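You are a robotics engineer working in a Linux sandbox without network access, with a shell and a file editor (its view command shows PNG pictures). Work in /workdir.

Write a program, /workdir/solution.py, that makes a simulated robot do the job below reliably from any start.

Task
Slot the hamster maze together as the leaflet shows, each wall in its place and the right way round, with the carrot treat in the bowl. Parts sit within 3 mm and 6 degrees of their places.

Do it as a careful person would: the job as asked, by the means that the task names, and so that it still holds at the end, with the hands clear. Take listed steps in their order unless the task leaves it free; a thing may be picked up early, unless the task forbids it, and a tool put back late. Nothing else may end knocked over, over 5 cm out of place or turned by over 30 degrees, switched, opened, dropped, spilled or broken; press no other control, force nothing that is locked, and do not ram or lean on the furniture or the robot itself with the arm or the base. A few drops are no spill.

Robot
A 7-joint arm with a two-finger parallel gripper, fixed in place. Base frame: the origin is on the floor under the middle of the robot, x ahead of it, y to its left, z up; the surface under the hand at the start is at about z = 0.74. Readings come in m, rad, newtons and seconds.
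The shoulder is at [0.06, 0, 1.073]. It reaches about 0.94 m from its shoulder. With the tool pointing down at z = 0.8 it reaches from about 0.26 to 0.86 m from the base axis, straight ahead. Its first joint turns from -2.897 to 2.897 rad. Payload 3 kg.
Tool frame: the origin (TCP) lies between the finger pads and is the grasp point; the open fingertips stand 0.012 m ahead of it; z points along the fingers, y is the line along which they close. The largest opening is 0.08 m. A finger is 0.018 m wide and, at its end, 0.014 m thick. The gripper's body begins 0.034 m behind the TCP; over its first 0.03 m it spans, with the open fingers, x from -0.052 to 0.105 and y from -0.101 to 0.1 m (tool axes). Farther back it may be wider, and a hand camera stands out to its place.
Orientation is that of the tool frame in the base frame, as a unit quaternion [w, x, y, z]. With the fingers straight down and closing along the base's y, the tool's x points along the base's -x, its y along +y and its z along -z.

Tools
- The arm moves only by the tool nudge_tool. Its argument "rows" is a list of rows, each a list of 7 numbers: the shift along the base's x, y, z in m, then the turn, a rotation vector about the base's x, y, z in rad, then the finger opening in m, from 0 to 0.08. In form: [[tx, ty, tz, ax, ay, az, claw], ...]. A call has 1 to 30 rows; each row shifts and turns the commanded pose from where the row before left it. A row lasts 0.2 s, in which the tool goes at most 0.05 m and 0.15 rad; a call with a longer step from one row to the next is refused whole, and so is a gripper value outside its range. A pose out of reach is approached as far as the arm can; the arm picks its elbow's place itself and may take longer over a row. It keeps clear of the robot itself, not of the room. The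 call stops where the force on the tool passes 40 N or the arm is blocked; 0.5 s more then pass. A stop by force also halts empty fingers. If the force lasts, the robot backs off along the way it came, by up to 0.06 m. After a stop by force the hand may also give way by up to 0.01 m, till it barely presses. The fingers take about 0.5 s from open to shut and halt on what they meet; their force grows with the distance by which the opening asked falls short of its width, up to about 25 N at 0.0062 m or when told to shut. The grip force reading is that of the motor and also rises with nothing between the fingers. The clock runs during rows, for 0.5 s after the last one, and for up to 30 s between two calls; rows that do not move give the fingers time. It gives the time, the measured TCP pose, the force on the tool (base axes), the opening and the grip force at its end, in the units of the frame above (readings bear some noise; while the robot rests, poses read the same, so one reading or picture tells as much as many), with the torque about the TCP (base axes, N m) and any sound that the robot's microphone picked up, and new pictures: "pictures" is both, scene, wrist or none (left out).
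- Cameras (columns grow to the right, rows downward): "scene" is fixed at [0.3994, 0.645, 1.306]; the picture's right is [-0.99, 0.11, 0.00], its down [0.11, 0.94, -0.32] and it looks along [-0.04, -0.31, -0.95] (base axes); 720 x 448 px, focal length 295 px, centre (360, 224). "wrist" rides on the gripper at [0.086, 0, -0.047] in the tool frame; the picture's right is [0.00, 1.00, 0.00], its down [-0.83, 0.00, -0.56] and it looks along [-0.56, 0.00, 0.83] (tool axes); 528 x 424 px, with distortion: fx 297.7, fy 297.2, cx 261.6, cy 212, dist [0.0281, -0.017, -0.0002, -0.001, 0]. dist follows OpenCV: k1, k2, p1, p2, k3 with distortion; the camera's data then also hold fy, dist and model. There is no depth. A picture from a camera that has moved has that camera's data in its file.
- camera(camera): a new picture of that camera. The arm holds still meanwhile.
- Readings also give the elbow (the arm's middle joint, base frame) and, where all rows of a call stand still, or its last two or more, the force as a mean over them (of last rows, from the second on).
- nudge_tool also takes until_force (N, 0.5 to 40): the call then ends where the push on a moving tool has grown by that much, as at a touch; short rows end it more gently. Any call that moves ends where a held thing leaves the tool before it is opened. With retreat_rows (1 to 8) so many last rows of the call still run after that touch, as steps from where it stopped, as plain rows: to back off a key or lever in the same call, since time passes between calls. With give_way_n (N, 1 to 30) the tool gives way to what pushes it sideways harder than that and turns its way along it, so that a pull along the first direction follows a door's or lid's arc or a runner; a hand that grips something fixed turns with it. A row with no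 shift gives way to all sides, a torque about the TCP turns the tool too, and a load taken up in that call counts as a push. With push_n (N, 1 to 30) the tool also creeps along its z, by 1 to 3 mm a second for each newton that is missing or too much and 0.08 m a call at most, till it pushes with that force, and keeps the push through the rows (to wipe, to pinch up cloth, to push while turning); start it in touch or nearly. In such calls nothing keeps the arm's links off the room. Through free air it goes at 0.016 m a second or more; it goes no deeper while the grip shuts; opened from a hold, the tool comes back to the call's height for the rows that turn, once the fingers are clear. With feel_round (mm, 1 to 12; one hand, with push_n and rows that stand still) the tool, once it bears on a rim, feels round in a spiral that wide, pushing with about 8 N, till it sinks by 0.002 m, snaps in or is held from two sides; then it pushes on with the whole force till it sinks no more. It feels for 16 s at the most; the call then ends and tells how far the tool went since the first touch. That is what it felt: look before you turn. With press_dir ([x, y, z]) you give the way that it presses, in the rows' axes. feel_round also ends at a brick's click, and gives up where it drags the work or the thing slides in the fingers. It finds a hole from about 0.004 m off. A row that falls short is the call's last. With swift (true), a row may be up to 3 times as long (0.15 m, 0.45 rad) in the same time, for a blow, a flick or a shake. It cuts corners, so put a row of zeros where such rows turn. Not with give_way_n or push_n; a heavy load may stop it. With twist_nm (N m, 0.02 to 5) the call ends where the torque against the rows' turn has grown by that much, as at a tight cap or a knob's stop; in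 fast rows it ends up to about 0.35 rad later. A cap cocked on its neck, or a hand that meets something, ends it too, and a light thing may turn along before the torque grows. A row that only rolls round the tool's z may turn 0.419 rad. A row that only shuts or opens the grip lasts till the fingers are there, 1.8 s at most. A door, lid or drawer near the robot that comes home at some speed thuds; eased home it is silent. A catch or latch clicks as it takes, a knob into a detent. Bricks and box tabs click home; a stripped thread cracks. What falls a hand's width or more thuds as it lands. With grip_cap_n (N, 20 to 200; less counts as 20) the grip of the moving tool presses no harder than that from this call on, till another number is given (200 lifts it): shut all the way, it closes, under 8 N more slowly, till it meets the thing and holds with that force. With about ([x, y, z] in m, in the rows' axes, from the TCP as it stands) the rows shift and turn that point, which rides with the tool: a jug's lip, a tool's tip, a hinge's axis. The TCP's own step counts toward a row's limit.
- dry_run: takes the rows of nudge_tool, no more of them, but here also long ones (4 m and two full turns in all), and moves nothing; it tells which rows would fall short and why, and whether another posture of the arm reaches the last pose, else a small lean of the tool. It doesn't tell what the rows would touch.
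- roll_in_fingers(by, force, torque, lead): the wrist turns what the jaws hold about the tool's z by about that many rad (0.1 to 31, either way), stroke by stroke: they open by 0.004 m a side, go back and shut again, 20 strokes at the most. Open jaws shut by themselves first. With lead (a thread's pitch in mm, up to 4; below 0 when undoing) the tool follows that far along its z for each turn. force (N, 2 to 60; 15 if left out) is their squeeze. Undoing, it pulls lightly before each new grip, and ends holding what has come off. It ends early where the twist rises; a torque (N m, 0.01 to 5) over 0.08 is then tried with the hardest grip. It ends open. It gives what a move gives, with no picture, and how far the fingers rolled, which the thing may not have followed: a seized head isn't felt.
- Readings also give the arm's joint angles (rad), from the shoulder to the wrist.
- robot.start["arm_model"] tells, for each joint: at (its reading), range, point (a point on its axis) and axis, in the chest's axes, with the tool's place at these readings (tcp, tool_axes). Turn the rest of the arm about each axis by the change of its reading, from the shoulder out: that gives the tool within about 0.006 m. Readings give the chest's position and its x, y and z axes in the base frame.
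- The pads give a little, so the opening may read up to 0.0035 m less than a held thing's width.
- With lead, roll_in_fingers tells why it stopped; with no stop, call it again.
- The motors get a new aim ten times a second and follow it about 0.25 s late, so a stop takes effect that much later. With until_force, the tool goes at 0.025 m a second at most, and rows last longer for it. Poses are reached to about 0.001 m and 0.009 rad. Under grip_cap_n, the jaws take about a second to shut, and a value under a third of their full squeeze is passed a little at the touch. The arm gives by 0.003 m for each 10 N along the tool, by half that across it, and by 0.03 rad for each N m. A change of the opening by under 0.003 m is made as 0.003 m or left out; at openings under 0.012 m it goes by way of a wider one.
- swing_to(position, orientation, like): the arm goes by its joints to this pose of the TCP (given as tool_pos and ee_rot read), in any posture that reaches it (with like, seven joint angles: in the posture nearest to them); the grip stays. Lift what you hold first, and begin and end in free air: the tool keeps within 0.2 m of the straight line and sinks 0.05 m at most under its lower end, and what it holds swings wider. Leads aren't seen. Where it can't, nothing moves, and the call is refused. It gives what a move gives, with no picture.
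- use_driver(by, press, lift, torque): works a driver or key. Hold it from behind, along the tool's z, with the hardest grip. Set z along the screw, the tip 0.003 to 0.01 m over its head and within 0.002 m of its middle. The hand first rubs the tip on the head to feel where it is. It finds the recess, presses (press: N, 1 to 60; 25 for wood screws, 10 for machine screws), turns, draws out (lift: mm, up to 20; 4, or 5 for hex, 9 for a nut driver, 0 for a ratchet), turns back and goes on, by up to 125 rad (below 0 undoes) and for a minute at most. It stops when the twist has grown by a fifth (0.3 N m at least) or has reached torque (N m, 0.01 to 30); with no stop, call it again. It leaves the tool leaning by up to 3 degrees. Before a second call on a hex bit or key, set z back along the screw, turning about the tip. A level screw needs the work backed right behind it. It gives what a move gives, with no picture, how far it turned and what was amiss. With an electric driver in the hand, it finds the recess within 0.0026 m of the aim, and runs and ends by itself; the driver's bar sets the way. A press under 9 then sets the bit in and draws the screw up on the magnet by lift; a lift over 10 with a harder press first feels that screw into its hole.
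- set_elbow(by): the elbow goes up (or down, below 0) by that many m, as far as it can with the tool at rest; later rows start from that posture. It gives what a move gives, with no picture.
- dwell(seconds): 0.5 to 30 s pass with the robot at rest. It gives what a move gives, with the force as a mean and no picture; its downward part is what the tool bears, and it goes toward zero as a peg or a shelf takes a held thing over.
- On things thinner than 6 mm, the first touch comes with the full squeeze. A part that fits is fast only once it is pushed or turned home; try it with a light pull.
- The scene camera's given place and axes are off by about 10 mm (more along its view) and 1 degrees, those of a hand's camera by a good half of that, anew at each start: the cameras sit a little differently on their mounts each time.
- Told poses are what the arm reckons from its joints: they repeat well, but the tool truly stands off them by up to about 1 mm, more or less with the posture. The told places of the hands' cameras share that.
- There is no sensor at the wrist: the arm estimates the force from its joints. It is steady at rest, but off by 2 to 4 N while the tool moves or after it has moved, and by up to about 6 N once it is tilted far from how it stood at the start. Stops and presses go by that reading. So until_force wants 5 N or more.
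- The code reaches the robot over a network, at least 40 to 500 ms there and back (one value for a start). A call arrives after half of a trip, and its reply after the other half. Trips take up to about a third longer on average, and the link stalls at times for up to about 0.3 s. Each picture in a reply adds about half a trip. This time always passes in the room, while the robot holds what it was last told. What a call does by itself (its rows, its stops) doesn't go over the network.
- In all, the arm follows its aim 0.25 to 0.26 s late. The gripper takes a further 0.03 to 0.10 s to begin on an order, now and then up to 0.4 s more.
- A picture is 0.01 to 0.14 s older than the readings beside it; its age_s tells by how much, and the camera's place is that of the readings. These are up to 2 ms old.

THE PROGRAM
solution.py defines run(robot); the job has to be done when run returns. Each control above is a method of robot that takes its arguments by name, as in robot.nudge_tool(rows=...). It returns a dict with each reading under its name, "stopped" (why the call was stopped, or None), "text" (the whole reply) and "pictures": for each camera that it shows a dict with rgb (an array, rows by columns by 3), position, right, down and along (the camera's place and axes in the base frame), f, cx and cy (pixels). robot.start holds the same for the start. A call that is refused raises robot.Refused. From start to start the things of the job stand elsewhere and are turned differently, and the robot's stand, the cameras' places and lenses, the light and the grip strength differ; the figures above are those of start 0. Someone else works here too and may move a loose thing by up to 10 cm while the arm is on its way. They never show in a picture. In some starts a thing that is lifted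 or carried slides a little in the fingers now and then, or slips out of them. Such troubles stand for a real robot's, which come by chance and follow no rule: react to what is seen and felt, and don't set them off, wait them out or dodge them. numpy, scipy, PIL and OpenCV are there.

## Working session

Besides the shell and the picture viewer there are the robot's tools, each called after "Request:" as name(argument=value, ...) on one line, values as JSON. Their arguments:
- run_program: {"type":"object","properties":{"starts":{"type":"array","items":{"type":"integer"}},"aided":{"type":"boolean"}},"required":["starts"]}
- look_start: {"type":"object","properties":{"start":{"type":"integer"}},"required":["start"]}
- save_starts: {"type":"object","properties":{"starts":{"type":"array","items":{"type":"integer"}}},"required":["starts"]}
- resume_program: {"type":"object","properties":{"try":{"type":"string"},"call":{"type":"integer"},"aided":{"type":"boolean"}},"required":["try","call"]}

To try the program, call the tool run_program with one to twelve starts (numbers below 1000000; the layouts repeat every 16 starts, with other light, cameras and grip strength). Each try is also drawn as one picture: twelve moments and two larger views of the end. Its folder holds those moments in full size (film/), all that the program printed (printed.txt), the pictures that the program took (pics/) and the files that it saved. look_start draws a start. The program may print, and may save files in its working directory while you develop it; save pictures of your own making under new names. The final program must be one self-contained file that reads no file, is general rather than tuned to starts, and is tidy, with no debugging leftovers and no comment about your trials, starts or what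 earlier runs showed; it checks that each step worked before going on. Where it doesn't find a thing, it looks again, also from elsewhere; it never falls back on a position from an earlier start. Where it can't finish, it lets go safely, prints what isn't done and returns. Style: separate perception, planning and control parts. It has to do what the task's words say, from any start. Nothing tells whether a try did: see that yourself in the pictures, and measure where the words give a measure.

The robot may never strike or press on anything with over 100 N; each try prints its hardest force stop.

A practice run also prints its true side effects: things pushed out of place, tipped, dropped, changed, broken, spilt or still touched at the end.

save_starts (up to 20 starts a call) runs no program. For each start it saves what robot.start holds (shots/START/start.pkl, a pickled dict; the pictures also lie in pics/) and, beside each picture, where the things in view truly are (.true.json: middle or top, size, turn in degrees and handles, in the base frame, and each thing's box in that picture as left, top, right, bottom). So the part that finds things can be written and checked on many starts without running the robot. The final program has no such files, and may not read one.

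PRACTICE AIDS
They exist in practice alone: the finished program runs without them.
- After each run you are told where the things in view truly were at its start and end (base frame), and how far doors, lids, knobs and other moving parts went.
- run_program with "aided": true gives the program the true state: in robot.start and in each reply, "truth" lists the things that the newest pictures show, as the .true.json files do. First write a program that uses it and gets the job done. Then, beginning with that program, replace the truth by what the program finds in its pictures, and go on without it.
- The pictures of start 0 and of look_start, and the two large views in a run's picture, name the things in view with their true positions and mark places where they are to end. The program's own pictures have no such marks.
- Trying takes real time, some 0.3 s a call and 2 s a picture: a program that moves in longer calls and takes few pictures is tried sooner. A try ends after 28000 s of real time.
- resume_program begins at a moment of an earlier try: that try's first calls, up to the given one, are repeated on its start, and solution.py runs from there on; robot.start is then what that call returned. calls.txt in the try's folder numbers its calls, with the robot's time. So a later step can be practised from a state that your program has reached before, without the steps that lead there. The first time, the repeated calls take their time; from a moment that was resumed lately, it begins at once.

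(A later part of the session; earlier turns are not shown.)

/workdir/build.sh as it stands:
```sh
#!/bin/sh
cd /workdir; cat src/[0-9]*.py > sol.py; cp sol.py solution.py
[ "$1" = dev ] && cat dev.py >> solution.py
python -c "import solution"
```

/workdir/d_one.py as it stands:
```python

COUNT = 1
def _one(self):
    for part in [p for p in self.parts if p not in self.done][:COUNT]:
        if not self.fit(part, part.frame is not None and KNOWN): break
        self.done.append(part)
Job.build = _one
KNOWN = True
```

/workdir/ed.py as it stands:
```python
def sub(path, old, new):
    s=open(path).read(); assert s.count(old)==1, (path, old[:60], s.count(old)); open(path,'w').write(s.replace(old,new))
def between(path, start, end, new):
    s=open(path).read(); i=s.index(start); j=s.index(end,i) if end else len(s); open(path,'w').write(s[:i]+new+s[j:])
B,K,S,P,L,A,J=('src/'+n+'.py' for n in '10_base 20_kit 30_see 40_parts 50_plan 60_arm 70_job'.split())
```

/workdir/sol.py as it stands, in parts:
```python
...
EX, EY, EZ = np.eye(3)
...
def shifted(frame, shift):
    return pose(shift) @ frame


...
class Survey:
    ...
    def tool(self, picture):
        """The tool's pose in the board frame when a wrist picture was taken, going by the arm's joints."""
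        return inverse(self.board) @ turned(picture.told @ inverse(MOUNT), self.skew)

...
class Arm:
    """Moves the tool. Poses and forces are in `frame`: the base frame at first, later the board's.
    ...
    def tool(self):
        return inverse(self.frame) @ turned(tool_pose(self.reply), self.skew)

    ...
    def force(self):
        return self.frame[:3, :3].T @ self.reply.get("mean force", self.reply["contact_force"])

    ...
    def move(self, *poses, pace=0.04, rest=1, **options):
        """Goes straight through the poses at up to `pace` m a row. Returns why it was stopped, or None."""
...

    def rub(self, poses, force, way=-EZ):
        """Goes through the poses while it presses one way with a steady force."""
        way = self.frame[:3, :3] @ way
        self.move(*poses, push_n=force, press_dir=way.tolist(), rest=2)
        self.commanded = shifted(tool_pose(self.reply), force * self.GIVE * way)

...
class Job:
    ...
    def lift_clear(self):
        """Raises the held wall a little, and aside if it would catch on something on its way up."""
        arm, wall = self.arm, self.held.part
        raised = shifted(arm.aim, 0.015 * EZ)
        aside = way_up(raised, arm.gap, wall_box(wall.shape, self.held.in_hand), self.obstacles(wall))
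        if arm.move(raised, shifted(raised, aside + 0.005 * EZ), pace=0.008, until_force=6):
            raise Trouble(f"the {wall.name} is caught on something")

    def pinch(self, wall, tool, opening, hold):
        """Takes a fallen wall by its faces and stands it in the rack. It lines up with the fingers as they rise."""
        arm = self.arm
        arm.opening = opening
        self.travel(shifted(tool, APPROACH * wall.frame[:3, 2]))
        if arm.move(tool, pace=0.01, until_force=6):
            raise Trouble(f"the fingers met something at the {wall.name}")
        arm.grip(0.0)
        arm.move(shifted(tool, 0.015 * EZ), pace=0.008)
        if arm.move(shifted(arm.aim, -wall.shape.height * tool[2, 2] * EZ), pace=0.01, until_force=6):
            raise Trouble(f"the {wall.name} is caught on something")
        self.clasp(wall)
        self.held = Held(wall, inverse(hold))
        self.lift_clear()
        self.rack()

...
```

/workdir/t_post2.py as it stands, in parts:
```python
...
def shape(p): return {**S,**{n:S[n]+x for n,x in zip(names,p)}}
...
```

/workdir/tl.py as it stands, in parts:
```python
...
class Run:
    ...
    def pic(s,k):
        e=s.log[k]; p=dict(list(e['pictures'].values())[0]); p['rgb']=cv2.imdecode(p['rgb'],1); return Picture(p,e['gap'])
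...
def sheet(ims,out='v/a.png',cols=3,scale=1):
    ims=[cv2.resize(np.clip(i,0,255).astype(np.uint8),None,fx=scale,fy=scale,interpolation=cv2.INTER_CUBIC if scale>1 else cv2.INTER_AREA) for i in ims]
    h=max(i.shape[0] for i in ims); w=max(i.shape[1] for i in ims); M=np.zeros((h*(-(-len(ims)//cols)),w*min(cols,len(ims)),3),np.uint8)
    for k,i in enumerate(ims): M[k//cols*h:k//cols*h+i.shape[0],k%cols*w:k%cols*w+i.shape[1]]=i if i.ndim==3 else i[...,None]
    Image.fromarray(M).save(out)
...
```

```bash
cd /workdir && ./build.sh && python - <<'E'
from tl import *
r=Run('076_start260')
sheet([r.pic(k).rgb for k in (62,63,73,74,75,76)],cols=3)
E
grep -n "class Held" -A95 src/40_parts.py | head -150
```

```text
489:class Held:
490-    """A part in the fingers. `in_hand` is its pose in the tool frame, `sag` the room it needs below if it slides."""
491-
492-    def __init__(self, part, in_hand):
493-        self.part, self.sag = part, part.sag
494-        self.in_hand = self.gripped = in_hand
495-        self.pivot = inverse(self.gripped)[:3, 3]
496-
497-    def slid(self, along, up, turn):
498-        return self.gripped @ pose(self.pivot + (along, 0, up), turn * EY) @ pose(-self.pivot)
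499-
500-    def measure(self, view):
501-        """Brings `in_hand` up to date. Returns False if the part has moved too far to be followed."""
502-        return True
503-
504-    def allow_for_swing(self):
505-        """Leaves room below for a wall that slides to the fingertips and swings round them, to hang by a corner."""
506-        along, _, up = np.abs(self.pivot)
507-        self.sag = np.hypot(self.part.shape.half + along, self.part.shape.height) + FINGERTIP - up
508-
509-
510:class HeldRound(Held):
511-    """Follows a bowl or a post in the fingers by its edges."""
512-
513-    def measure(self, view):
514-        def fit(starts, spread):
515-            return fit_pose(cues, [view.tool @ start for start in starts], spread, self.pivot)
516-
517-        cues = cues_of(self.part, [view])
518-        turns = np.arange(-9, 10, 3) if isinstance(self.part, Post) else (-8, 0, 8)
519-        frame, share = fit([self.gripped], (0.0007, 0.0003, 0.0007, 0.01, 0.01, 0))
520-        if share < 0.75:
521-            starts = [self.slid(0, up * MM, turn * DEG) for up in range(-15, 4, 3) for turn in turns]
522-            moved = fit([self.in_hand] + starts, (0.0015, 0.0003, 0.0015, 0.01, 0.03, 0))
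523-            if moved[1] > share + 0.1:
524-                frame, share = moved
525-        if share > 0.3:
526-            self.in_hand = inverse(view.tool) @ frame
527-        return True
528-
529-
530:class HeldWall(Held):
531-    """Follows a wall in the fingers by the pattern of its corrugated top edge, which the camera sees from close by."""
532-
533-    def __init__(self, part, in_hand, view):
534-        super().__init__(part, in_hand)
535-        shape = part.shape
536-        self.camera = inverse(view.tool) @ view.eye
537-        xs = np.arange(-shape.half + 0.003, shape.half - 0.003, 0.0004)
538-        self.strip = np.stack(np.meshgrid(xs, np.array([-1.1, 0, 1.1]) * MM, shape.height), axis=-1)[:, :, 0]
539-        pixels = view.picture.project(self.camera, apply(self.gripped, self.strip))
540-        keep = view.picture.contains(pixels[1], 6) & (np.abs(xs - self.pivot[0]) > 0.014)
541-        if shape is LONG:
542-            keep &= np.min(np.abs(xs[:, None] - shape.slots), axis=1) > 0.006
543-        self.strip = self.strip[:, keep]
544-        self.slip = np.zeros(3)
545-        self.pattern = self.read(view.picture, self.slip[None])[0][0]
546-
547-    def read(self, picture, slips):
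548-        """The top edge's pattern for each slip (along, up, turn), and where it lies in the picture."""
549-        x, y, z = np.moveaxis(self.strip - self.pivot, -1, 0)
550-        along, up, turn = slips.T[..., None, None]
551-        cos, sin = np.cos(turn), np.sin(turn)
552-        points = np.stack(np.broadcast_arrays(along + cos * x + sin * z, y, up - sin * x + cos * z), axis=-1)
553-        pixels = picture.project(self.camera, apply(self.gripped, points + self.pivot))
554-        grey = np.log(cv2.GaussianBlur(picture.rgb.sum(axis=2), (0, 0), 1.0) + 20)
555-        values = sample(grey, pixels.reshape(len(slips), -1, 2)).reshape(pixels.shape[:-1])
556-        return values - ndimage.gaussian_filter1d(values, 12, axis=2), picture.contains(pixels)
557-
558-    def likeness(self, picture, slips):
559-        values, inside = self.read(picture, slips)
560-        a, b = values * inside, self.pattern * inside
561-        match = np.sum(a * b, axis=(1, 2)) / np.sqrt(np.sum(a * a, axis=(1, 2)) * np.sum(b * b, axis=(1, 2)) + 1e-9)
562-        return match * np.minimum(inside.mean(axis=(1, 2)) + 0.25, 1)
563-
564-    def measure(self, view):
565-        def best(slips):
566-            likeness = self.likeness(view.picture, slips)
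567-            score = likeness - np.minimum(0.03 * np.linalg.norm(slips[:, :2], axis=1) / MM, 0.06)
568-            return slips[np.argmax(score)], likeness[np.argmax(score)]
569-
570-        slip, likeness = best(np.vstack([grid([0], [0], np.arange(-6, 6, 0.1) * DEG), self.slip]))
571-        for scale in (0.4, 0.3, 0.3, 0.2, 0.1, 0.05):
572-            slip, likeness = best(slip + scale * grid(*[np.arange(-2, 3)] * 3) * (MM, MM, DEG))
573-        if likeness < 0.75 or np.abs(slip[:2]).max() > 0.002:
574-            self.allow_for_swing()
575-            return False
576-        self.slip, self.in_hand = slip, self.slid(*slip)
577-        return True
578-
579-
580-def follow(part, view):
581-    """Begins to follow a part that has just been gripped, as far as the camera can see it.
582-
583-    A post that is gripped by its neck needs no following, as its head keeps it from sliding.
584-    """
585-    in_hand = clamped(part, inverse(view.tool) @ part.frame)
586-    by_neck = isinstance(part, Post) and view.picture.gap < POST_RADIUS + POST_HEAD_RADIUS
587-    if in_sight(part, inverse(in_hand)) and not by_neck and not isinstance(part, Carrot):
588-        return HeldWall(part, in_hand, view) if isinstance(part, Wall) else HeldRound(part, in_hand)
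589-    held = Held(part, in_hand)
590-    if isinstance(part, Wall):
591-        held.allow_for_swing()
592-    return held
593-
594-
595-def in_sight(part, hold):
596-    """Whether the camera has a good view of a wall's top edge or a post's shaft, when the part is held like this."""
597-    if isinstance(part, Wall):
598-        return abs(hold[2, 0]) < 5 * DEG and hold[0, 3] * hold[0, 0] < 0.062
599-    return not isinstance(part, Post) or hold[2, 0] < 5 * DEG
600-
601-
```

View /workdir/v/a.png

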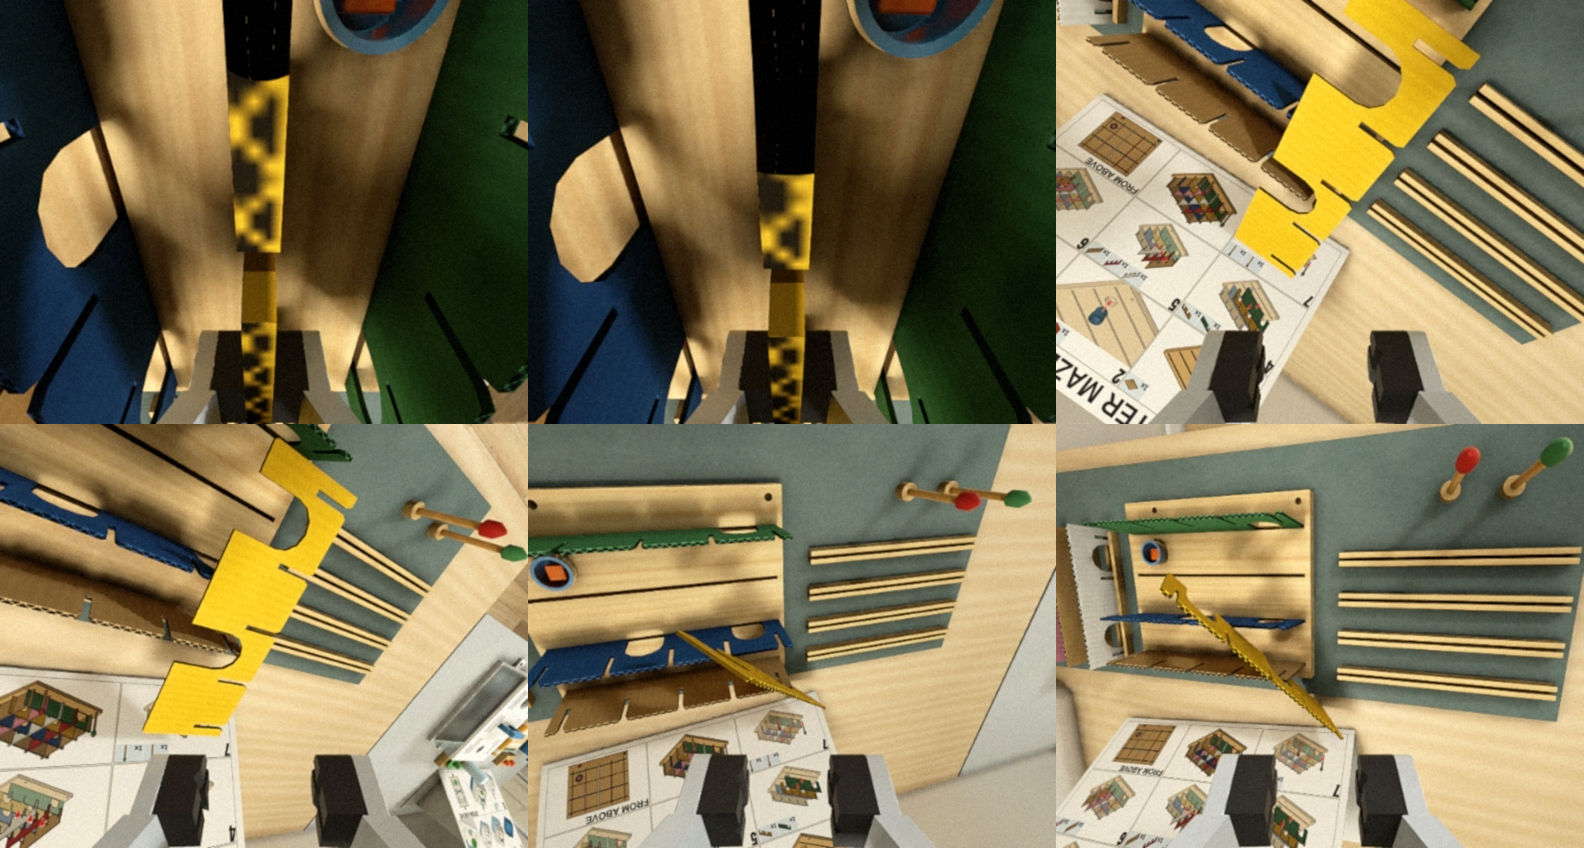

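```bash
cd /workdir && python - <<'E'
from ed import *
sub(A,'''    def rub(self, poses''','''    def lift(self, *poses):
        """Rises through the poses. Returns whether something held the tool back; a support that it leaves doesn't."""
        return bool(self.move(*poses, pace=0.008, until_force=6 + max(float(self.force[2]), 0)))

    def rub(self, poses''')
sub(J,'''        if arm.move(raised, shifted(raised, aside + 0.005 * EZ), pace=0.008, until_force=6):''','''        if arm.lift(raised, shifted(raised, aside + 0.005 * EZ)):''')
sub(J,'''        if arm.move(shifted(arm.aim, -wall.shape.height * tool[2, 2] * EZ), pace=0.01, until_force=6):''','''        if arm.lift(shifted(arm.aim, -wall.shape.height * tool[2, 2] * EZ)):''')
E
./build.sh && python lint.py 120
sed -n 205,215p runs/076_start260/calls.txt; python mkres.py 076_start260 207 d_one.py; grep -n "_RESUME" -B2 -A32 dev.py | head -90
```

```text
unused run
local likeliest {'row'}
local measure {'view'}
long []
205 388.2 s nudge_tool
206 388.3 s camera
207 391.3 s nudge_tool
208 391.4 s camera
209 425.9 s nudge_tool
210 428.3 s nudge_tool
211 429.9 s nudge_tool
212 431.3 s nudge_tool
213 432.7 s nudge_tool
214 433.7 s nudge_tool
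215 435.2 s nudge_tool
before [56, 57]
076_start260 [1, 1, 1, 1, 1, 0, 0, 0, 0, 0, 0, 0, 0]
4-import pickle as _pickle, time as _time, base64 as _b64, traceback as _tb
5-np.set_printoptions(precision=1, suppress=True, linewidth=190)
6:_BEFORE = [None]; _LAST = [0]; _STATE = {}; _RESUME = None; _LOG = []; _JOB = [None]; _N = [0]; _TXT = []; _TRUTH = {}; _SUM = []
7-_print = print
8-def _log(*a): _TXT.append(' '.join(str(x) for x in a))
9-def print(*a): _log('>>', *a); _print(f'#{_N[0]}', *a)
10-def _r(T, ref=None):
11-    d, r = difference(T, np.eye(4) if ref is None else ref); return f"{d*1000} {r/DEG}"
12-def _truth(part):
13-    arm = _JOB[0].arm; reply = arm.robot.last
14-    c = [t for t in reply.get('truth') or [] if all(w in t['name'] for w in part.name.split()) and 'centre' in t]
15-    if not c or part.frame is None: return ''
16-    ref = apply(part.frame, part.middle)
17-    t = min(c, key=lambda t: np.linalg.norm(apply(inverse(arm.frame), t['centre']) - ref))
18-    return f"TRUE c{apply(inverse(arm.frame), t['centre'])*1000} yaw {t['yaw']-np.arctan2(arm.frame[1,0],arm.frame[0,0])/DEG:.0f} tilt {t['tilt']} z{(np.array(t['foot_top_z'])-.765)*1000}"
19-def _p(part, frame=None):
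20-    frame = part.frame if frame is None else frame
21-    if frame is None: return 'None'
22-    return f"c{apply(frame, part.middle)*1000} yaw {np.arctan2(frame[1,0],frame[0,0])/DEG:.1f} roll {np.arctan2(frame[2,1],frame[2,2])/DEG:.1f} pitch {-np.arcsin(frame[2,0])/DEG:.1f}"
23-class _Robot:
24-    def __init__(self, robot):
25-        self._r = robot; self.start = robot.start; self.last = {}; self.Refused = robot.Refused
26:        if _RESUME: self.start = {**_pickle.loads(_b64.b64decode(_RESUME))['start'], **robot.start}
27-    def __getattr__(self, name):
28-        f = getattr(self._r, name)
29-        def call(**k):
30-            job = _JOB[0]
31-            _STATE[_N[0]] = dict(frames=[(p.frame, p.rest, p in job.done) for p in job.parts], held=job.held is not None, floor=job.survey and job.survey.floor, before=_BEFORE[0], board=job.arm.frame)
32-            rep = f(**k); _N[0] += 1
33-            if name == 'camera':
34-                self.last = rep
35-                d = {c: {**p, 'rgb': cv2.imencode('.png', np.asarray(p['rgb'], np.uint8))[1]} for c, p in rep['pictures'].items()}
36-                _LOG.append(dict(n=_N[0], pictures=d, truth=rep.get('truth'), gap=job.arm.gap, held=job.held and (job.held.part.name, job.held.in_hand), frames=[(p.name, p.frame) for p in job.parts], floor=job.survey and job.survey.floor, board=job.arm.frame))
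37-                _LAST[0] = len(_LOG) - 1
38-            elif name != 'dry_run':
39-                A = job.arm; T = inverse(A.frame) @ turned(tool_pose(rep), A.skew)
40-                extra = [l[:100] for l in rep['text'].split('\n') if 'sound' in l or 'hear' in l or 'reach' in l]
41-                _log(f"   #{_N[0]} {name[:5]} t{rep['clock']:.0f} at{T[:3,3]*1000} off{_r(T, A.aim)} F{A.frame[:3,:3].T@rep['contact_force']} gap {rep['finger_gap']*1000:.1f} q3 {rep['joint angles'][2]:.2f} w{rep['joint angles'][4]:.1f},{rep['joint angles'][5]:.1f}", ('TOUCH' if 'changed by as much' in (rep['stopped'] or '') else (rep['stopped'] or '').replace('stopped in ','')[:45]), *extra)
42-            return rep
43-        return call
44-def _wrap(cls, name, after=None, before=None):
45-    f = cls[name] if isinstance(cls, dict) else getattr(cls, name)
46-    def g(self, *a, **k):
47-        if before: before(self, *a, **k)
48-        r = f(self, *a, **k)
49-        if after: after(self, r, *a, **k)
50-        return r
51-    if isinstance(cls, dict): cls[name] = g
52-    else: setattr(cls, name, g)
53-def _after_measure(self, r, view): _log(f"  pic{len(_LOG)-1} measure {r} slid {_r(self.in_hand, self.gripped)}")
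54-_wrap(HeldRound, 'measure', _after_measure); _wrap(HeldWall, 'measure', _after_measure)
55-_wrap(Job, 'sight_load', lambda self, r: _log('  sight', _p(self.held.part), _truth(self.held.part)))
56-def _before_fit(self, part, *a): _log(f'== {part.name} (call {_N[0]})'); _SUM.append(_N[0])
57-_wrap(Job, 'overview', lambda self, r, *a: _log(f' overview pics {len(_LOG)-2} {len(_LOG)-1}'))
58-_wrap(Job, 'fit', before=_before_fit)
--
67-def _init(self, r, robot):
68-    _JOB[0] = self
69:    if _RESUME:
70:        st = _pickle.loads(_b64.b64decode(_RESUME)); _N[0] = st['call']
71-        self.survey = Survey.__new__(Survey); self.survey.skew = np.zeros(3); self.survey.__dict__.update(st['survey']); self.arm.skew = self.survey.skew; self.set_board(self.survey.board)
72-        for p, (f, rest, d) in zip(self.parts, st['frames']):
73-            p.frame, p.rest = f, rest
74-            if d: self.done.append(p)
75-        self.prepare = lambda: None
76-        if st.get('before'):
77-            k = next(k for k, p in enumerate(self.parts) if p not in self.done); w = self.parts[k]; w.rest = st['before']['frames'][k][0]
78-            pics = [Picture({**l['pictures']['wrist'], 'rgb': cv2.imdecode(l['pictures']['wrist']['rgb'], 1)}, l['gap']) for l in st['before']['logs']]
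79-            self.before = {w.shape: [self.survey.view(p, self.others(w)) for p in pics]}
80-_wrap(Job, '__init__', _init)
81-_wrap(Survey, 'slid_to', lambda self, r, views, last, o: r is last or _log(' ' + o.__name__[:5], 'moved', _r(r)))
82-_wrap(globals(), 'place_in_slot', lambda views, r, *a: _log(f" in slot pic{len(_LOG)-1} {r[0][:3,3]*1000} {r[1]:.2f}"))
83-_wrap(Job, 'rises', lambda self, r, goal: _log('  rises', r * 1000))
84-_wrap(Job, 'press_home', lambda self, r, wall: _log(' pressed', _p(wall)))
85-_wrap(Job, 'rack', before=lambda self: _log(' rack'))
86-_run = run
87-def run(robot):
88-    t0 = _time.time()
89-    try: _run(_Robot(robot))
90-    except Exception: print(_tb.format_exc()[-700:])
91-    finally:
92-        sv = _JOB[0].survey
93-        _pickle.dump(dict(start={k: _JOB[0].start[k] for k in ('arm_model', 'chest position')}, log=_LOG, state=_STATE, survey=sv and dict(board=sv.board, mount=sv.mount, skew=sv.skew, edge_bias=sv.edge_bias)), open('log.pkl', 'wb'))
94-        open('log.txt', 'w').write('\n'.join(_TXT) + '\n')
95-        _print('calls', np.diff(_SUM + [_N[0]]).tolist(), 'pics', len(_LOG), 'real', round(_time.time() - t0))
96-_wrap(Job, 'rake', lambda self, r, part, plan: _log(' raked', _p(part)), before=lambda self, part, plan: _log(' rake', _p(part)))
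97-_wrap(globals(), 'search_wall', lambda w, r, *a: _log(f' search pic{len(_LOG)-1} {_p(w, r)}'))
98-_wrap(globals(), 'locate_wall', lambda w, r, *a: _log(f' locate pic{len(_LOG)-1} {r[1]:.2f} {_p(w, r[0])}'))
99-_wrap(Job, 'pinch', before=lambda self, wall, tool, o, hold: _log(' pinch', _p(wall), _truth(wall), f"hold{hold[:3,3]*1000} roll {np.arccos(-tool[2,2])/DEG:.0f}"))
100-_wrap(Job, 'lay_on_trestle', before=lambda self, wall, t, h, w, p: _log(' trestle', _r(t), f"hold{h[:3,3]*1000} width {w*1000:.0f} tilt {np.arccos(min(1,abs(h[1,2])))/DEG:.0f} to {_p(wall, p)}"))
```

Request:
resume_program(try="076_start260", call=208)

```text
start 260: the program ran to its end; ended at 576 s after 93 calls; force stops 0; side effects: none; picture: runs/077_start260/film.png
truly, at the start (base frame, m): green long wall middle [0.459, 0.496, 0.79], turned -45.0 degrees; yellow long wall middle [0.53, 0.566, 0.79], turned -45.0 degrees; blue long wall middle [0.424, 0.46, 0.79], turned -45.0 degrees; brown long wall middle [0.494, 0.531, 0.79], turned -45.0 degrees; brown cross wall middle [0.839, 0.122, 0.784], turned -45.0 degrees; red cross wall middle [0.903, 0.059, 0.784], turned -45.0 degrees; white cross wall middle [0.808, 0.154, 0.784], turned -45.0 degrees; pink cross wall middle [0.871, 0.091, 0.784], turned -45.0 degrees; brown cross wall middle [0.935, 0.027, 0.784], turned -45.0 degrees; green marker post middle [0.334, 0.451, 0.809], turned -45.0 degrees; red marker post middle [0.376, 0.409, 0.809], turned -45.0 degrees; treat bowl middle [0.453, 0.305, 0.762], turned -140.0 degrees; carrot treat middle [0.733, 0.112, 0.756], turned -51.0 degrees
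truly, at the end (base frame, m): green long wall middle [0.609, 0.216, 0.794], turned -45.0 degrees; yellow long wall middle [0.651, 0.259, 0.794], turned -45.0 degrees; blue long wall middle [0.693, 0.302, 0.794], turned -45.0 degrees; brown long wall middle [0.737, 0.345, 0.794], turned -45.0 degrees; brown cross wall middle [0.839, 0.122, 0.784], turned -45.0 degrees; red cross wall middle [0.903, 0.059, 0.784], turned -45.0 degrees; white cross wall middle [0.808, 0.154, 0.784], turned -45.0 degrees; pink cross wall middle [0.871, 0.091, 0.784], turned -45.0 degrees; brown cross wall middle [0.935, 0.027, 0.784], turned -45.0 degrees; green marker post middle [0.334, 0.451, 0.809], turned -45.0 degrees; red marker post middle [0.376, 0.409, 0.809], turned -45.0 degrees; treat bowl middle [0.694, 0.175, 0.766], turned -79.0 degrees; carrot treat middle [0.695, 0.176, 0.765], turned -46.0 degrees; hamster maze work board middle [0.641, 0.278, 0.752], turned -45.0 degrees; maze floor middle [0.665, 0.274, 0.757], turned -45.0 degrees; leaflet middle [0.888, 0.497, 0.873], turned -40.0 degrees
#256 yellow long wall: it slid in the fingers
#300 Not in place: white cross wall, red cross wall, brown cross wall, pink cross wall, brown cross wall, red post, green post.
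calls [93] pics 32 real 254
```

```bash
cd /workdir && cat runs/077_start260/log.txt | cut -c1-170 | grep -v "^ *overview" | head -110
```

```text
== yellow long wall (call 207)
   #208 nudge t395 at[206.9 -79.6 301.3] off[ 0.2 -0.   0.7] [0.1 0.  0.1] F[-1.9  2.1 -0. ] gap 31.0 q3 0.38 w-0.1,1.6 
   #210 nudge t398 at[ 30.6  10.1 309.5] off[ 0.7 -0.4  0.8] [ 0.3  0.1 -0.2] F[-2.1  0.2  0.1] gap 31.0 q3 0.27 w-0.5,1.7 
 pinch c[-112.9   69.6   69.4] yaw -89.7 roll 90.2 pitch 0.1  hold[ 0.  0. 62.] roll 54
   #212 nudge t432 at[-172.2   69.    70.4] off[-0.3 -0.2  1.2] [-0.2 -0.2 -0.2] F[-0.7  1.1 -1.1] gap 44.3 q3 0.18 w-1.2,1.3 
   #213 nudge t434 at[-133.1   69.7   70.1] off[0.8 0.2 0.8] [-0.2 -0.2 -0.2] F[-3.3  0.9 -1. ] gap 44.3 q3 0.15 w-1.2,1.2 
   #214 nudge t435 at[-131.6   70.2   77.1] off[2.4 0.8 7.8] [-0.4 -1.7 -0.3] F[ 1.3  2.  12.3] gap 13.3 q3 0.14 w-1.2,1.3 
   #215 nudge t437 at[-130.1   69.5   89.7] off[3.8 0.1 5.4] [-0.1 -1.4 -0. ] F[3.7 1.6 7.8] gap 8.3 q3 0.15 w-1.2,1.3 
   #216 nudge t439 at[-133.8   69.   132.9] off[ 0.1 -0.5  0.6] [ 0.1 -0.  -0.2] F[-1.   0.7 -0.3] gap 4.0 q3 0.16 w-1.1,1.3 
   #217 nudge t440 at[-133.9   69.   132.9] off[ 0.  -0.4  0.6] [ 0.1 -0.  -0.2] F[-1.1  0.5 -0.3] gap 4.0 q3 0.16 w-1.1,1.3 
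   #218 nudge t443 at[-133.6   69.2  152.6] off[ 0.3 -0.3  0.3] [ 0.1 -0.  -0.2] F[-0.8  1.8 -2.8] gap 4.0 q3 0.17 w-1.1,1.3 
 rack
   #219 nudge t449 at[-302.7   15.8  110.4] off[ 0.3 -0.4  0.4] [ 0.3  0.2 -0. ] F[-3.   0.1  1. ] gap 4.0 q3 0.69 w-0.5,0.8 
   #220 nudge t452 at[-302.3   16.7   58.1] off[ 0.7  0.5 10.1] [ 0.2  0.3 -0. ] F[-2.8  0.1  1.6] gap 4.0 q3 0.63 w-0.6,0.8 TOUCH
   #221 nudge t455 at[-302.5   16.5   58.1] off[-0.3 -0.1 -0. ] [-0. -0.  0.] F[-2.7 -1.   9.7] gap 4.0 q3 0.62 w-0.6,0.8 
   #223 nudge t456 at[-302.4   16.1   61. ] off[ 0.1 -0.4 -1.1] [ 0.  -0.1 -0.1] F[-3.   0.3 -1.5] gap 4.0 q3 0.63 w-0.6,0.8 
  pic3 measure True slid [0. 0. 0.] [0. 0. 0.]
  sight c[-302.8   16.3   41.6] yaw -0.1 roll 0.3 pitch -0.2 
   #225 nudge t458 at[-303.    10.8   61.7] off[-0.3 -0.5 -1.8] [-0.3 -0.4 -0.1] F[-3.7  1.1 -0.6] gap 4.0 q3 0.63 w-0.6,0.8 
  pic4 measure True slid [ 0.2  0.  -0. ] [0.  0.1 0. ]
  sight c[-303.3   10.6   42.2] yaw -0.1 roll -0.2 pitch -0.3 
   #227 nudge t459 at[-302.7   10.7   62.7] off[-0.3 -0.9 -1.6] [-0.3 -0.3 -0.1] F[-3.1  0.1 -0.2] gap 4.0 q3 0.64 w-0.6,0.8 
  pic5 measure True slid [ 0.  0. -0.] [0. 0. 0.]
  sight c[-303.    10.8   43.2] yaw -0.0 roll 0.0 pitch 0.1 
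   #229 nudge t463 at[-302.5   11.1   44.1] off[-0.1 -0.5  5.1] [-0.3 -0.3 -0.1] F[-1.7 -0.6  1.8] gap 4.0 q3 0.61 w-0.6,0.7 TOUCH
  pic6 measure True slid [0.1 0.  0.1] [0.  0.2 0. ]
  sight c[-302.7   11.    24.5] yaw 0.0 roll 0.0 pitch -0.1 
  rises [-0.7 -0.2]
   #231 nudge t464 at[-302.5   11.1   44.1] off[0. 0. 0.] [0. 0. 0.] F[-1.8  0.2  0.8] gap 13.0 q3 0.61 w-0.6,0.7 
   #232 nudge t466 at[-302.5   10.9   83.6] off[-0.1 -0.2 -0.5] [ 0.  -0.1 -0. ] F[-3.5  1.  -0.4] gap 13.0 q3 0.66 w-0.6,0.8 
   #233 nudge t470 at[-63.5 -67.9 299.6] off[ 0.3  0.  -1. ] [-0.2  0.   0. ] F[-2.3  1.1 -0.4] gap 13.0 q3 0.57 w0.1,1.3 
   #235 nudge t473 at[-238.5   38.3  308.1] off[-0.   0.1 -0.5] [-0.3 -0.   0.1] F[-1.9  0.5 -0.4] gap 13.0 q3 0.50 w-0.5,1.9 
   #237 nudge t476 at[-303.    -4.6  187.1] off[ 0.  -0.4 -0.1] [ 0.1 -0.3  0. ] F[-2.5  1.1 -0.8] gap 13.0 q3 0.68 w-0.3,0.9 
 in slot pic9 [-301.3   11.   -16. ] 0.61
 take c[-301.3   11.    25. ] yaw 0.0 roll 0.0 pitch -0.0 hold [ 0.  0. 62.] lean -0 
   #239 nudge t481 at[-300.9   10.6   86.8] off[ 0.4 -0.4 -1.2] [ 0.1  0.  -0. ] F[-1.9  0.8  0.2] gap 24.1 q3 0.81 w-0.7,0.9 
   #240 set_e t483 at[-301.6   11.    87.4] off[-0.2 -0.  -0.6] [ 0.1  0.  -0. ] F[-1.1 -0.2  0.1] gap 24.1 q3 0.16 w-0.1,0.7  out of reach, approached as far as the arm 
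   #241 nudge t485 at[-301.7   11.    44.8] off[-0.4  0.  -1.2] [ 0.1  0.  -0. ] F[-2.5  1.1  1. ] gap 24.1 q3 0.15 w-0.1,0.6 
   #242 nudge t486 at[-301.7   10.9   44.9] off[-0.4 -0.1 -1.1] [-0.   0.1 -0. ] F[-2.8  1.1  1.2] gap 4.0 q3 0.15 w-0.1,0.6 
   #244 nudge t488 at[-301.6   10.6   59.7] off[-0.3 -0.4 -1.3] [ 0.1  0.  -0. ] F[-3.5  1.1 -0.3] gap 4.0 q3 0.16 w-0.1,0.7 
   #245 nudge t490 at[-301.3   11.   160.1] off[ 0.  -0.  -0.9] [ 0.1  0.  -0. ] F[-2.8  0.5 -1.9] gap 4.0 q3 0.20 w-0.1,0.8 
  pic11 measure True slid [-0.  0.  0.] [0. 0. 0.]
   #247 nudge t493 at[  0.5 -19.  109.1] off[ 0.6 -0.  -1.6] [ 0.1 -0.1 -0. ] F[-1.8 -0.1 -0. ] gap 4.0 q3 0.05 w-0.0,0.8 
   #248 nudge t494 at[ -0.4 -19.2 111.1] off[-0.3 -0.2  0.4] [ 0.1 -0.1 -0. ] F[-3.1 -1.3 -0.9] gap 4.0 q3 0.05 w-0.0,0.8 
  pic12 measure True slid [-0.6  0.  -0. ] [ 0.  -0.2  0. ]
  sight c[ -0.9 -19.2  91.2] yaw -0.0 roll 0.1 pitch 0.3 
   #250 nudge t497 at[  0.1 -18.3  64.1] off[-0.7  0.5 -0.4] [ 0.2  0.1 -0. ] F[-3.3  1.6  0.2] gap 4.0 q3 0.05 w-0.0,0.7 
  pic13 measure True slid [ 0.2  0.  -0. ] [0.  0.1 0. ]
  sight c[  0.8 -18.4  44.9] yaw -0.0 roll 0.1 pitch -0.0 
   #252 nudge t499 at[ -0.7 -18.7  64.6] off[-0.8  0.6  0. ] [ 0.3  0.1 -0.1] F[-2.8  1.7  0.9] gap 4.0 q3 0.05 w-0.0,0.7 
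  pic14 measure True slid [-0.7  0.  -0. ] [ 0.  -0.3  0. ]
  sight c[ -1.  -18.7  44.9] yaw -0.0 roll 0.1 pitch 0.3 
   #254 nudge t500 at[  0.5 -19.7  64.4] off[-0.4 -0.2 -0.3] [-0.1  0.3 -0.1] F[-2.6  1.3  1.4] gap 4.0 q3 0.05 w-0.0,0.7 
   #255 nudge t503 at[ -1.3 -18.7  54.3] off[-2.2  0.8 10.6] [-0.4 -0.5  0. ] F[-5.2 -0.4  2.7] gap 4.0 q3 0.04 w-0.1,0.7 TOUCH
  pic15 measure False slid [-0.7  0.  -0. ] [ 0.  -0.3  0. ]
>> yellow long wall: it slid in the fingers
 rack
   #257 nudge t508 at[-301.2   15.3  175.3] off[ 1.5 -0.9 -1. ] [0.4 0.7 0.4] F[-3.   1.8 -1. ] gap 4.0 q3 0.20 w-0.1,0.9 
   #258 nudge t510 at[-302.6   16.1  176.6] off[ 0.2 -0.1  0.3] [ 0.   0.1 -0.2] F[-3.5  0.5 -0.4] gap 4.0 q3 0.20 w-0.1,0.9 
   #259 nudge t516 at[-301.6   16.7   58.7] off[ 1.1  0.5 12. ] [ 0.   0.4 -0. ] F[-1.8  0.6  2. ] gap 4.0 q3 0.18 w-0.2,0.7 TOUCH
   #260 nudge t518 at[-302.2   16.7   58.5] off[-0.6  0.  -0.2] [ 0.1 -0.2 -0. ] F[-1.5 -1.8  9.4] gap 4.0 q3 0.18 w-0.2,0.7 
   #262 nudge t520 at[-302.3   16.4   61.5] off[-0.1 -0.3 -1. ] [-0.1 -0.  -0. ] F[-2.8 -1.  -0.7] gap 4.0 q3 0.18 w-0.2,0.7 
  pic17 measure True slid [-0.1  0.  -0. ] [ 0. -0.  0.]
  sight c[-303.3   16.7   41.9] yaw -0.1 roll 0.1 pitch -0.0 
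   #264 nudge t521 at[-302.5   11.    62.6] off[-0.7 -0.  -1. ] [-0.3 -0.2 -0.1] F[-3.4  2.4 -2.1] gap 4.0 q3 0.18 w-0.2,0.7 
  pic18 measure True slid [-0.1  0.  -0. ] [ 0. -0.  0.]
  sight c[-303.2   10.8   42.8] yaw -0.1 roll -0.2 pitch -0.1 
   #266 nudge t523 at[-302.4   10.9   62.6] off[-0.8 -0.3 -1.2] [-0.1 -0.3 -0.3] F[-2.6  2.1 -1.8] gap 4.0 q3 0.18 w-0.2,0.7 
  pic19 measure True slid [0. 0. 0.] [0. 0. 0.]
  sight c[-303.1   10.9   42.8] yaw -0.1 roll 0.2 pitch -0.1 
   #268 nudge t524 at[-301.6   10.8   62.5] off[-0.1 -0.6 -1.5] [-0.2 -0.4 -0.4] F[-3.   0.4 -1.7] gap 4.0 q3 0.18 w-0.2,0.7 
   #269 nudge t528 at[-301.9   11.4   44.4] off[-0.4 -0.   4.9] [-0.4  0.  -0.3] F[-3.  -0.8 -0. ] gap 4.0 q3 0.18 w-0.2,0.7 TOUCH
  pic20 measure True slid [0.2 0.  0.2] [0.  0.4 0. ]
  sight c[-302.7   11.3   24.6] yaw 0.1 roll -0.3 pitch -0.2 
  rises [-0.8 -0. ]
   #271 nudge t529 at[-301.8   11.3   44.4] off[ 0.1 -0.1  0. ] [-0.  -0.  -0.1] F[-3.  -0.6 -1.1] gap 13.0 q3 0.18 w-0.2,0.7 
   #272 nudge t531 at[-301.8   11.4   84.2] off[ 0.1  0.1 -0.2] [-0.  -0.  -0.1] F[-2.5  2.1 -0.9] gap 13.0 q3 0.20 w-0.2,0.7 
   #273 nudge t535 at[-63.4 -68.6 300.3] off[ 0.4 -0.7 -0.3] [-0.3 -0.1  0.1] F[-3.7  1.4 -0.9] gap 13.0 q3 -0.01 w0.2,1.3 
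   #275 nudge t538 at[-237.8   37.8  308.5] off[ 0.7 -0.3 -0.1] [-0.1  0.  -0.1] F[-2.5  1.9  0.1] gap 13.0 q3 0.05 w-0.3,1.9 
   #277 nudge t541 at[-301.9   -4.7  186.6] off[ 1.1 -0.5 -0.6] [-0.4 -0.3  0. ] F[-1.7  0.1 -1.4] gap 13.0 q3 0.11 w-0.1,0.9 
 in slot pic23 [-301.4   11.   -16. ] 0.69
 take c[-301.4   11.    25. ] yaw 0.0 roll 0.0 pitch -0.0 hold [ 0.  0. 62.] lean -0 
   #279 nudge t546 at[-300.6   11.2   87.4] off[ 0.7  0.2 -0.6] [ 0.2 -0.3 -0. ] F[-4.2  1.6  0.9] gap 24.1 q3 0.34 w-0.3,0.7 
   #280 nudge t548 at[-301.1   10.7   45.3] off[ 0.3 -0.3 -0.7] [ 0.2 -0.3 -0. ] F[-2.9  0.5  0.4] gap 24.1 q3 0.31 w-0.3,0.7 
   #281 nudge t550 at[-301.1   10.7   45.4] off[ 0.3 -0.3 -0.6] [ 0.2 -0.3 -0. ] F[-3.   0.2  0.5] gap 4.0 q3 0.31 w-0.3,0.7 
   #283 nudge t551 at[-300.6   11.6   60.1] off[ 0.8  0.6 -0.9] [ 0.2 -0.3 -0. ] F[-1.1  0.9 -0.4] gap 4.0 q3 0.33 w-0.3,0.7 
   #284 nudge t553 at[-300.4   10.8  159.9] off[ 0.9 -0.2 -1.1] [ 0.2 -0.3 -0. ] F[-1.5  1.3 -1.8] gap 4.0 q3 0.39 w-0.2,0.9 
  pic25 measure True slid [0. 0. 0.] [0. 0. 0.]
   #286 nudge t556 at[  1.4 -18.5 111.1] off[ 0.7  0.5 -0.5] [ 0.2 -0.  -0. ] F[-3.  0. -1.] gap 4.0 q3 0.25 w-0.2,0.8 
  pic26 measure True slid [0. 0. 0.] [0. 0. 0.]
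  sight c[  0.7 -18.6  90.5] yaw -0.0 roll 0.3 pitch 0.0 
   #288 nudge t559 at[  0.7 -19.3  65.2] off[ 0.6 -0.1 -0.9] [ 0.1 -0.2 -0. ] F[-4.2 -0.8 -0.8] gap 4.0 q3 0.23 w-0.2,0.7 
  pic27 measure True slid [0. 0. 0.] [0. 0. 0.]
  sight c[  0.4 -19.4  44.9] yaw 0.0 roll -0.2 pitch -0.0 
   #290 nudge t561 at[  0.4 -18.3  65.3] off[ 0.7  0.6 -0.9] [-0.  -0.2 -0. ] F[-3.9 -0.9 -0.1] gap 4.0 q3 0.23 w-0.2,0.7 
  pic28 measure True slid [0. 0. 0.] [0. 0. 0.]
  sight c[  0.1 -18.3  44.7] yaw -0.0 roll -0.1 pitch -0.1 
   #292 nudge t562 at[  0.7 -19.5  65.3] off[ 1.1  0.1 -1.2] [ 0.2 -0.1 -0. ] F[-2.5 -0.2 -0.6] gap 4.0 q3 0.23 w-0.2,0.7 
   #293 nudge t566 at[  0.4 -19.3  49.4] off[0.8 0.3 4.8] [ 0.2 -0.1  0.1] F[-3.8  0.7 -0.7] gap 4.0 q3 0.23 w-0.2,0.7 TOUCH
  pic29 measure True slid [ 0.1  0.  -0. ] [0. 0. 0.]
  sight c[ -0.3 -19.5  28.9] yaw 0.1 roll 0.3 pitch 0.0 
  rises [-0.  -0.2]
   #295 nudge t567 at[  0.4 -19.3  49.4] off[0. 0. 0.] [0. 0. 0.] F[-3.3  1.5 -1.7] gap 13.0 q3 0.23 w-0.2,0.7 
   #296 nudge t569 at[  1.  -19.4  89.7] off[ 0.6 -0.1  0.3] [-0. -0.  0.] F[-1.8  0.8 -0.6] gap 13.0 q3 0.25 w-0.2,0.7 
   #297 nudge t573 at[-63.5 -67.5 299.9] off[ 0.3  0.5 -0.7] [-0.2 -0.   0.3] F[-2.3  1.1 -0.5] gap 13.0 q3 0.17 w0.2,1.3 
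   #299 nudge t576 at[-238.2   38.3  308. ] off[ 0.3  0.1 -0.6] [-0.1  0.1 -0.1] F[-1.9  0.9 -0.4] gap 13.0 q3 0.21 w-0.3,1.9 
 confirm pic31 yellow long wall 0.52 c[  0.1 -20.5  28.9] yaw -0.1 roll 2.9 pitch -0.0 
>> Not in place: white cross wall, red cross wall, brown cross wall, pink cross wall, brown cross wall, red post, green post.
```

```bash
cd /workdir && ./build.sh && for d in runs/0{53,54,63,69,72,76}_*; do [ -f $d/log.txt ] && grep -B1 "measure False" $d/log.txt | grep -v "^--" | paste - - | sed "s|^|$(basename $d) |" | cut -c1-210; done; python - <<'E'
from tl import *
r=Run('077_start260'); r2=Run('076_start260')
sheet([r.pic(k).rgb for k in (10,14,15)]+[r2.pic(k).rgb for k in (58,62,63)],cols=3)
E
```

```text
053_start188    #138 nudge t258 at[  1.3 -79.6 111.7] off[ 1.  -0.6 -0.4] [-0.2 -0.   0.2] F[-2.   2.   0.7] gap 4.0 q3 0.66 w-0.4,0.7 	  pic50 measure False slid [0. 0. 0.] [0. 0. 0.]
053_start190    #120 nudge t200 at[ -0.6 101.2  65.7] off[-0.6  0.   0.6] [-0.2 -0.1  0.5] F[ 1.8  0.2 -1.5] gap 4.0 q3 0.19 w-0.2,0.8 	  pic43 measure False slid [3.  0.  0.4] [0.  1.5 0. ]
053_start190    #137 nudge t226 at[-304.6   61.3   45.4] off[ 0.1 -0.1  4.8] [0.1 0.1 0.3] F[2.5 1.3 1.2] gap 4.0 q3 0.29 w-0.3,0.7 	  pic49 measure False slid [-0.  0.  0.] [0.  0.1 0. ]
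053_start190    #196 nudge t311 at[  0.9 -79.4 112.4] off[ 0.1 -0.4  0.1] [-0.1  0.3 -0.2] F[ 2.8  0.8 -2.9] gap 4.0 q3 0.12 w-0.0,0.6 	  pic69 measure False slid [0. 0. 0.] [0. 0. 0.]
053_start190    #210 nudge t335 at[-302.2   11.5   45.7] off[-0.2  0.6  4.8] [-0.1 -0.3  0. ] F[2.1 0.1 5. ] gap 4.0 q3 0.26 w-0.2,0.6 	  pic74 measure False slid [0. 0. 0.] [0. 0. 0.]
053_start190    #234 nudge t373 at[ -0.5 -78.9  67.9] off[0.5 0.8 0. ] [-0.3 -0.2  0.5] F[ 2.6  2.9 -1.1] gap 4.0 q3 0.39 w-0.2,0.5 	  pic82 measure False slid [3.8 0.  0.7] [0. 2. 0.]
053_start190    #248 nudge t397 at[-304.5   11.6   46.5] off[ 0.1 -0.2  5. ] [ 0.   0.4 -0.2] F[ 2.1  1.1 -1.9] gap 4.0 q3 0.50 w-0.5,0.6 TOUCH	  pic87 measure False slid [-0.  0.  0.] [0. 0. 0.]
053_start190    #271 nudge t434 at[  1.6 -78.7 112.2] off[ 0.9  0.3 -0.1] [0.3 0.  0.2] F[ 1.7  2.1 -1.8] gap 4.0 q3 0.15 w-0.1,0.6 	  pic94 measure False slid [0. 0. 0.] [0. 0. 0.]
053_start190    #285 nudge t457 at[-301.6   12.1   45.6] off[-0.1 -0.3  4.7] [ 0.  -0.1 -0.1] F[ 2.1 -0.  -1. ] gap 4.0 q3 0.33 w-0.3,0.6 TOUCH	  pic99 measure False slid [0. 0. 0.] [0. 0. 0.]
053_start190    #310 nudge t498 at[ -0.  -78.3  65.8] off[-0.4  0.8 -0.7] [-0.1  0.2  0.2] F[ 1.3  1.4 -0.7] gap 4.0 q3 0.49 w-0.3,0.5 	  pic107 measure False slid [3.6 0.  0.4] [0.  2.1 0. ]
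053_start190    #368 nudge t586 at[  1.2 -19.2  66.1] off[-0.6 -0.4 -0.7] [-0.2  0.4 -0.2] F[ 1.9  3.2 -0.3] gap 4.0 q3 0.32 w-0.3,0.6 	  pic127 measure False slid [0.6 0.  0. ] [0.  0.6 0. ]
053_start190    #424 nudge t665 at[  0.9 -18.7  54.9] off[ 1.6 -0.2  9.9] [0.1 0.  0.7] F[ 2.2  0.6 -0.5] gap 4.0 q3 0.58 w-0.6,0.6 TOUCH	  pic147 measure False slid [ 3.6  0.  -0.3] [0.  2.9 0. ]
053_start190    #519 nudge t800 at[ -2.8   4.1 132.7] off[-1.4 -0.8  0.1] [-0.4  0.   0.4] F[ 2.1  1.2 -3.2] gap 4.0 q3 0.20 w-0.1,0.7 	  pic180 measure False slid [ 6.4  0.  -0.7] [0. 5. 0.]
053_start190    #596 nudge t899 at[ -2.5  -3.8 131.1] off[-1.  -0.5 -0.5] [-0.3 -0.  -0. ] F[ 0.7 -0.3 -2.6] gap 4.0 q3 0.34 w-0.2,0.7 	  pic210 measure False slid [-0.1  0.  -0. ] [ 0.  -0.4  0. ]
053_start190    #758 nudge t1149 at[-61.7   7.1  98.4] off[-1.   0.6 40.6] [-0.5 -0.4  0.4] F[ 1.5  0.2 -1.3] gap 4.0 q3 0.54 w-0.4,0.8 TOUCH	  pic258 measure False slid [-4.9  0.  -0.5] [ 0.  -6.1  0. ]
053_start190    #814 nudge t1233 at[-61.9   6.9  60.2] off[-0.2  0.9  2.3] [ 0.4  0.1 -0.1] F[ 3.9  1.9 -1.3] gap 4.0 q3 0.47 w-0.4,0.8 TOUCH	  pic278 measure False slid [-5.3  0.  -0.3] [ 0.  -6.2  0. ]
053_start190    #869 nudge t1316 at[-62.7   5.6  87. ] off[ 0.2 -0.9 27.8] [-0.6  0.4 -0. ] F[3.  0.7 1.2] gap 4.0 q3 0.42 w-0.3,0.8 TOUCH	  pic298 measure False slid [-7.5  0.  -0.7] [ 0.  -8.4  0. ]
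053_start191    #262 nudge t469 at[ 59.7  10.4 169.8] off[-0.3  0.4 -0.1] [ 0.1  0.2 -0.1] F[0.4 0.4 0.8] gap 4.1 q3 0.61 w-0.3,0.8 	  pic91 measure False slid [0. 0. 0.] [0. 0. 0.]
053_start191    #292 set_e t525 at[ 60.   13.5 168.9] off[ 0.   1.3 -0.4] [ 0.1 -0.1  0.1] F[-0.6  0.6  1.1] gap 4.1 q3 0.60 w-0.3,0.8  out of reach, approached as far as the arm can: row 1	  pic101 measure Fal
053_start192    #226 set_e t407 at[-119.4    9.8  170.4] off[ 0.6 -0.5 -0.3] [-0.  -0.2 -0.2] F[-0.4  0.3 -0.4] gap 4.0 q3 0.66 w-0.3,0.8  out of reach, approached as far as the arm can: row 1	  pic80 measure F
054_start195    #107 nudge t206 at[ -0.3 101.1 112.4] off[ 0.3  0.1 -0. ] [ 0.1  0.1 -0.1] F[-2.4  0.3 -1.2] gap 3.6 q3 0.13 w-0.1,1.0 	  pic41 measure False slid [0. 0. 0.] [0. 0. 0.]
054_start197    #196 set_e t342 at[-59.2 -39.7 170.5] off[ 0.8 -0.6  0.3] [-0.2  0.1 -0.3] F[1.8 0.6 2.2] gap 5.4 q3 0.59 w-0.3,0.8  out of reach, approached as far as the arm can: row 1	  pic71 measure False s
054_start201    #127 nudge t221 at[  0.9 100.7 111.3] off[-0.1 -0.3 -0.5] [-0.1 -0.4 -0. ] F[-2.  -0.8  0. ] gap 3.5 q3 0.58 w-0.5,0.9 	  pic47 measure False slid [0. 0. 0.] [0. 0. 0.]
054_start201    #281 nudge t472 at[-120.     4.5  170.9] off[ 0.  -1.1  0.4] [-0.  -0.2  0.2] F[-3.7  0.6  0.8] gap 3.9 q3 0.57 w-0.2,0.8 	  pic99 measure False slid [0. 0. 0.] [0. 0. 0.]
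063_start211    #91 nudge t201 at[ 40.9  41.3 110.6] off[ 0.6  0.3 -0.7] [ 0.  -0.3 -0.3] F[-0.1 -0.9 -0.1] gap 4.0 q3 0.00 w-0.0,0.8 	  pic34 measure False slid [0. 0. 0.] [0. 0. 0.]
063_start211    #270 nudge t567 at[ 59.1  11.2 170.2] off[-0.9  0.4 -0.3] [-0.2  0.   0.1] F[-0.2 -0.5 -0.2] gap 4.0 q3 0.23 w-0.1,0.9 	  pic95 measure False slid [0. 0. 0.] [0. 0. 0.]
063_start216    #128 nudge t239 at[  0.9 100.1 113.2] off[ 0.3 -0.9  0.6] [-0.  -0.2  0.1] F[-1.6  0.3  0.5] gap 3.6 q3 0.17 w-0.1,1.0 	  pic47 measure False slid [0. 0. 0.] [0. 0. 0.]
063_start217    #105 nudge t230 at[  1.8 101.3 111.7] off[ 1.   0.3 -0.3] [ 0.1 -0.   0. ] F[1.  0.3 1.3] gap 4.0 q3 0.44 w-0.4,0.9 	  pic40 measure False slid [0. 0. 0.] [0. 0. 0.]
069_start222    #178 nudge t308 at[  0.6   6.1 171.3] off[ 0.6 -0.2  0.3] [0.2 0.3 0.1] F[-0.   0.6 -0.3] gap 4.1 q3 0.57 w-0.3,0.8 	  pic64 measure False slid [0. 0. 0.] [0. 0. 0.]
069_start225    #239 set_e t497 at[-119.5    5.7  180.6] off[ 0.5 -0.   0.7] [0.1 0.  0.2] F[1.8 1.1 0.4] gap 3.6 q3 0.41 w-0.3,1.0  out of reach, approached as far as the arm can: row 1	  pic86 measure False s
072_start239    #191 nudge t384 at[-60.8  10.8 170.5] off[-0.8 -0.1  0.1] [-0.  -0.4 -0.2] F[1.8 1.7 0.3] gap 4.0 q3 0.22 w-0.1,0.8 	  pic70 measure False slid [0. 0. 0.] [0. 0. 0.]
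072_start244    #141 nudge t241 at[ -2.6 -78.4  54.7] off[-0.6  0.2  9.6] [ 0.2  0.1 -0. ] F[-0.7 -0.4 -2.8] gap 3.8 q3 0.35 w-0.3,0.6 TOUCH	  pic52 measure False slid [ 1.5  0.  -0.1] [0.  1.4 0. ]
076_start253    #208 nudge t472 at[-304.3  110.7  160.6] off[-1.3 -0.3 -0.4] [-0.1  0.5 -0.1] F[-1.9 -0.5 -0.8] gap 4.0 q3 0.76 w-0.6,1.1 	  pic73 measure False slid [0. 0. 0.] [0. 0. 0.]
076_start259    #90 nudge t153 at[-263.   -39.2  160.6] off[-0.  -0.2 -0.4] [-0.3  0.2  0. ] F[-0.5 -1.1 -3. ] gap 3.6 q3 0.05 w-0.0,0.8 	  pic34 measure False slid [0. 0. 0.] [0. 0. 0.]
076_start259    #233 nudge t369 at[320.7  16.1 148.4] off[ 0.7 -0.  -0.6] [-0.1 -0.1  0.1] F[ 1.5  0.4 -0.2] gap 3.9 q3 0.11 w-0.1,1.2 	  pic85 measure False slid [0. 0. 0.] [0. 0. 0.]
076_start260    #172 nudge t291 at[  1.4 -18.7  59.9] off[-0.3 -0.5 15. ] [-0.2 -0.2  0.6] F[-3.3  0.6 -0.2] gap 4.0 q3 0.50 w-0.5,0.7 TOUCH	  pic63 measure False slid [-0.9  0.  -0.1] [ 0.  -0.3  0. ]
```

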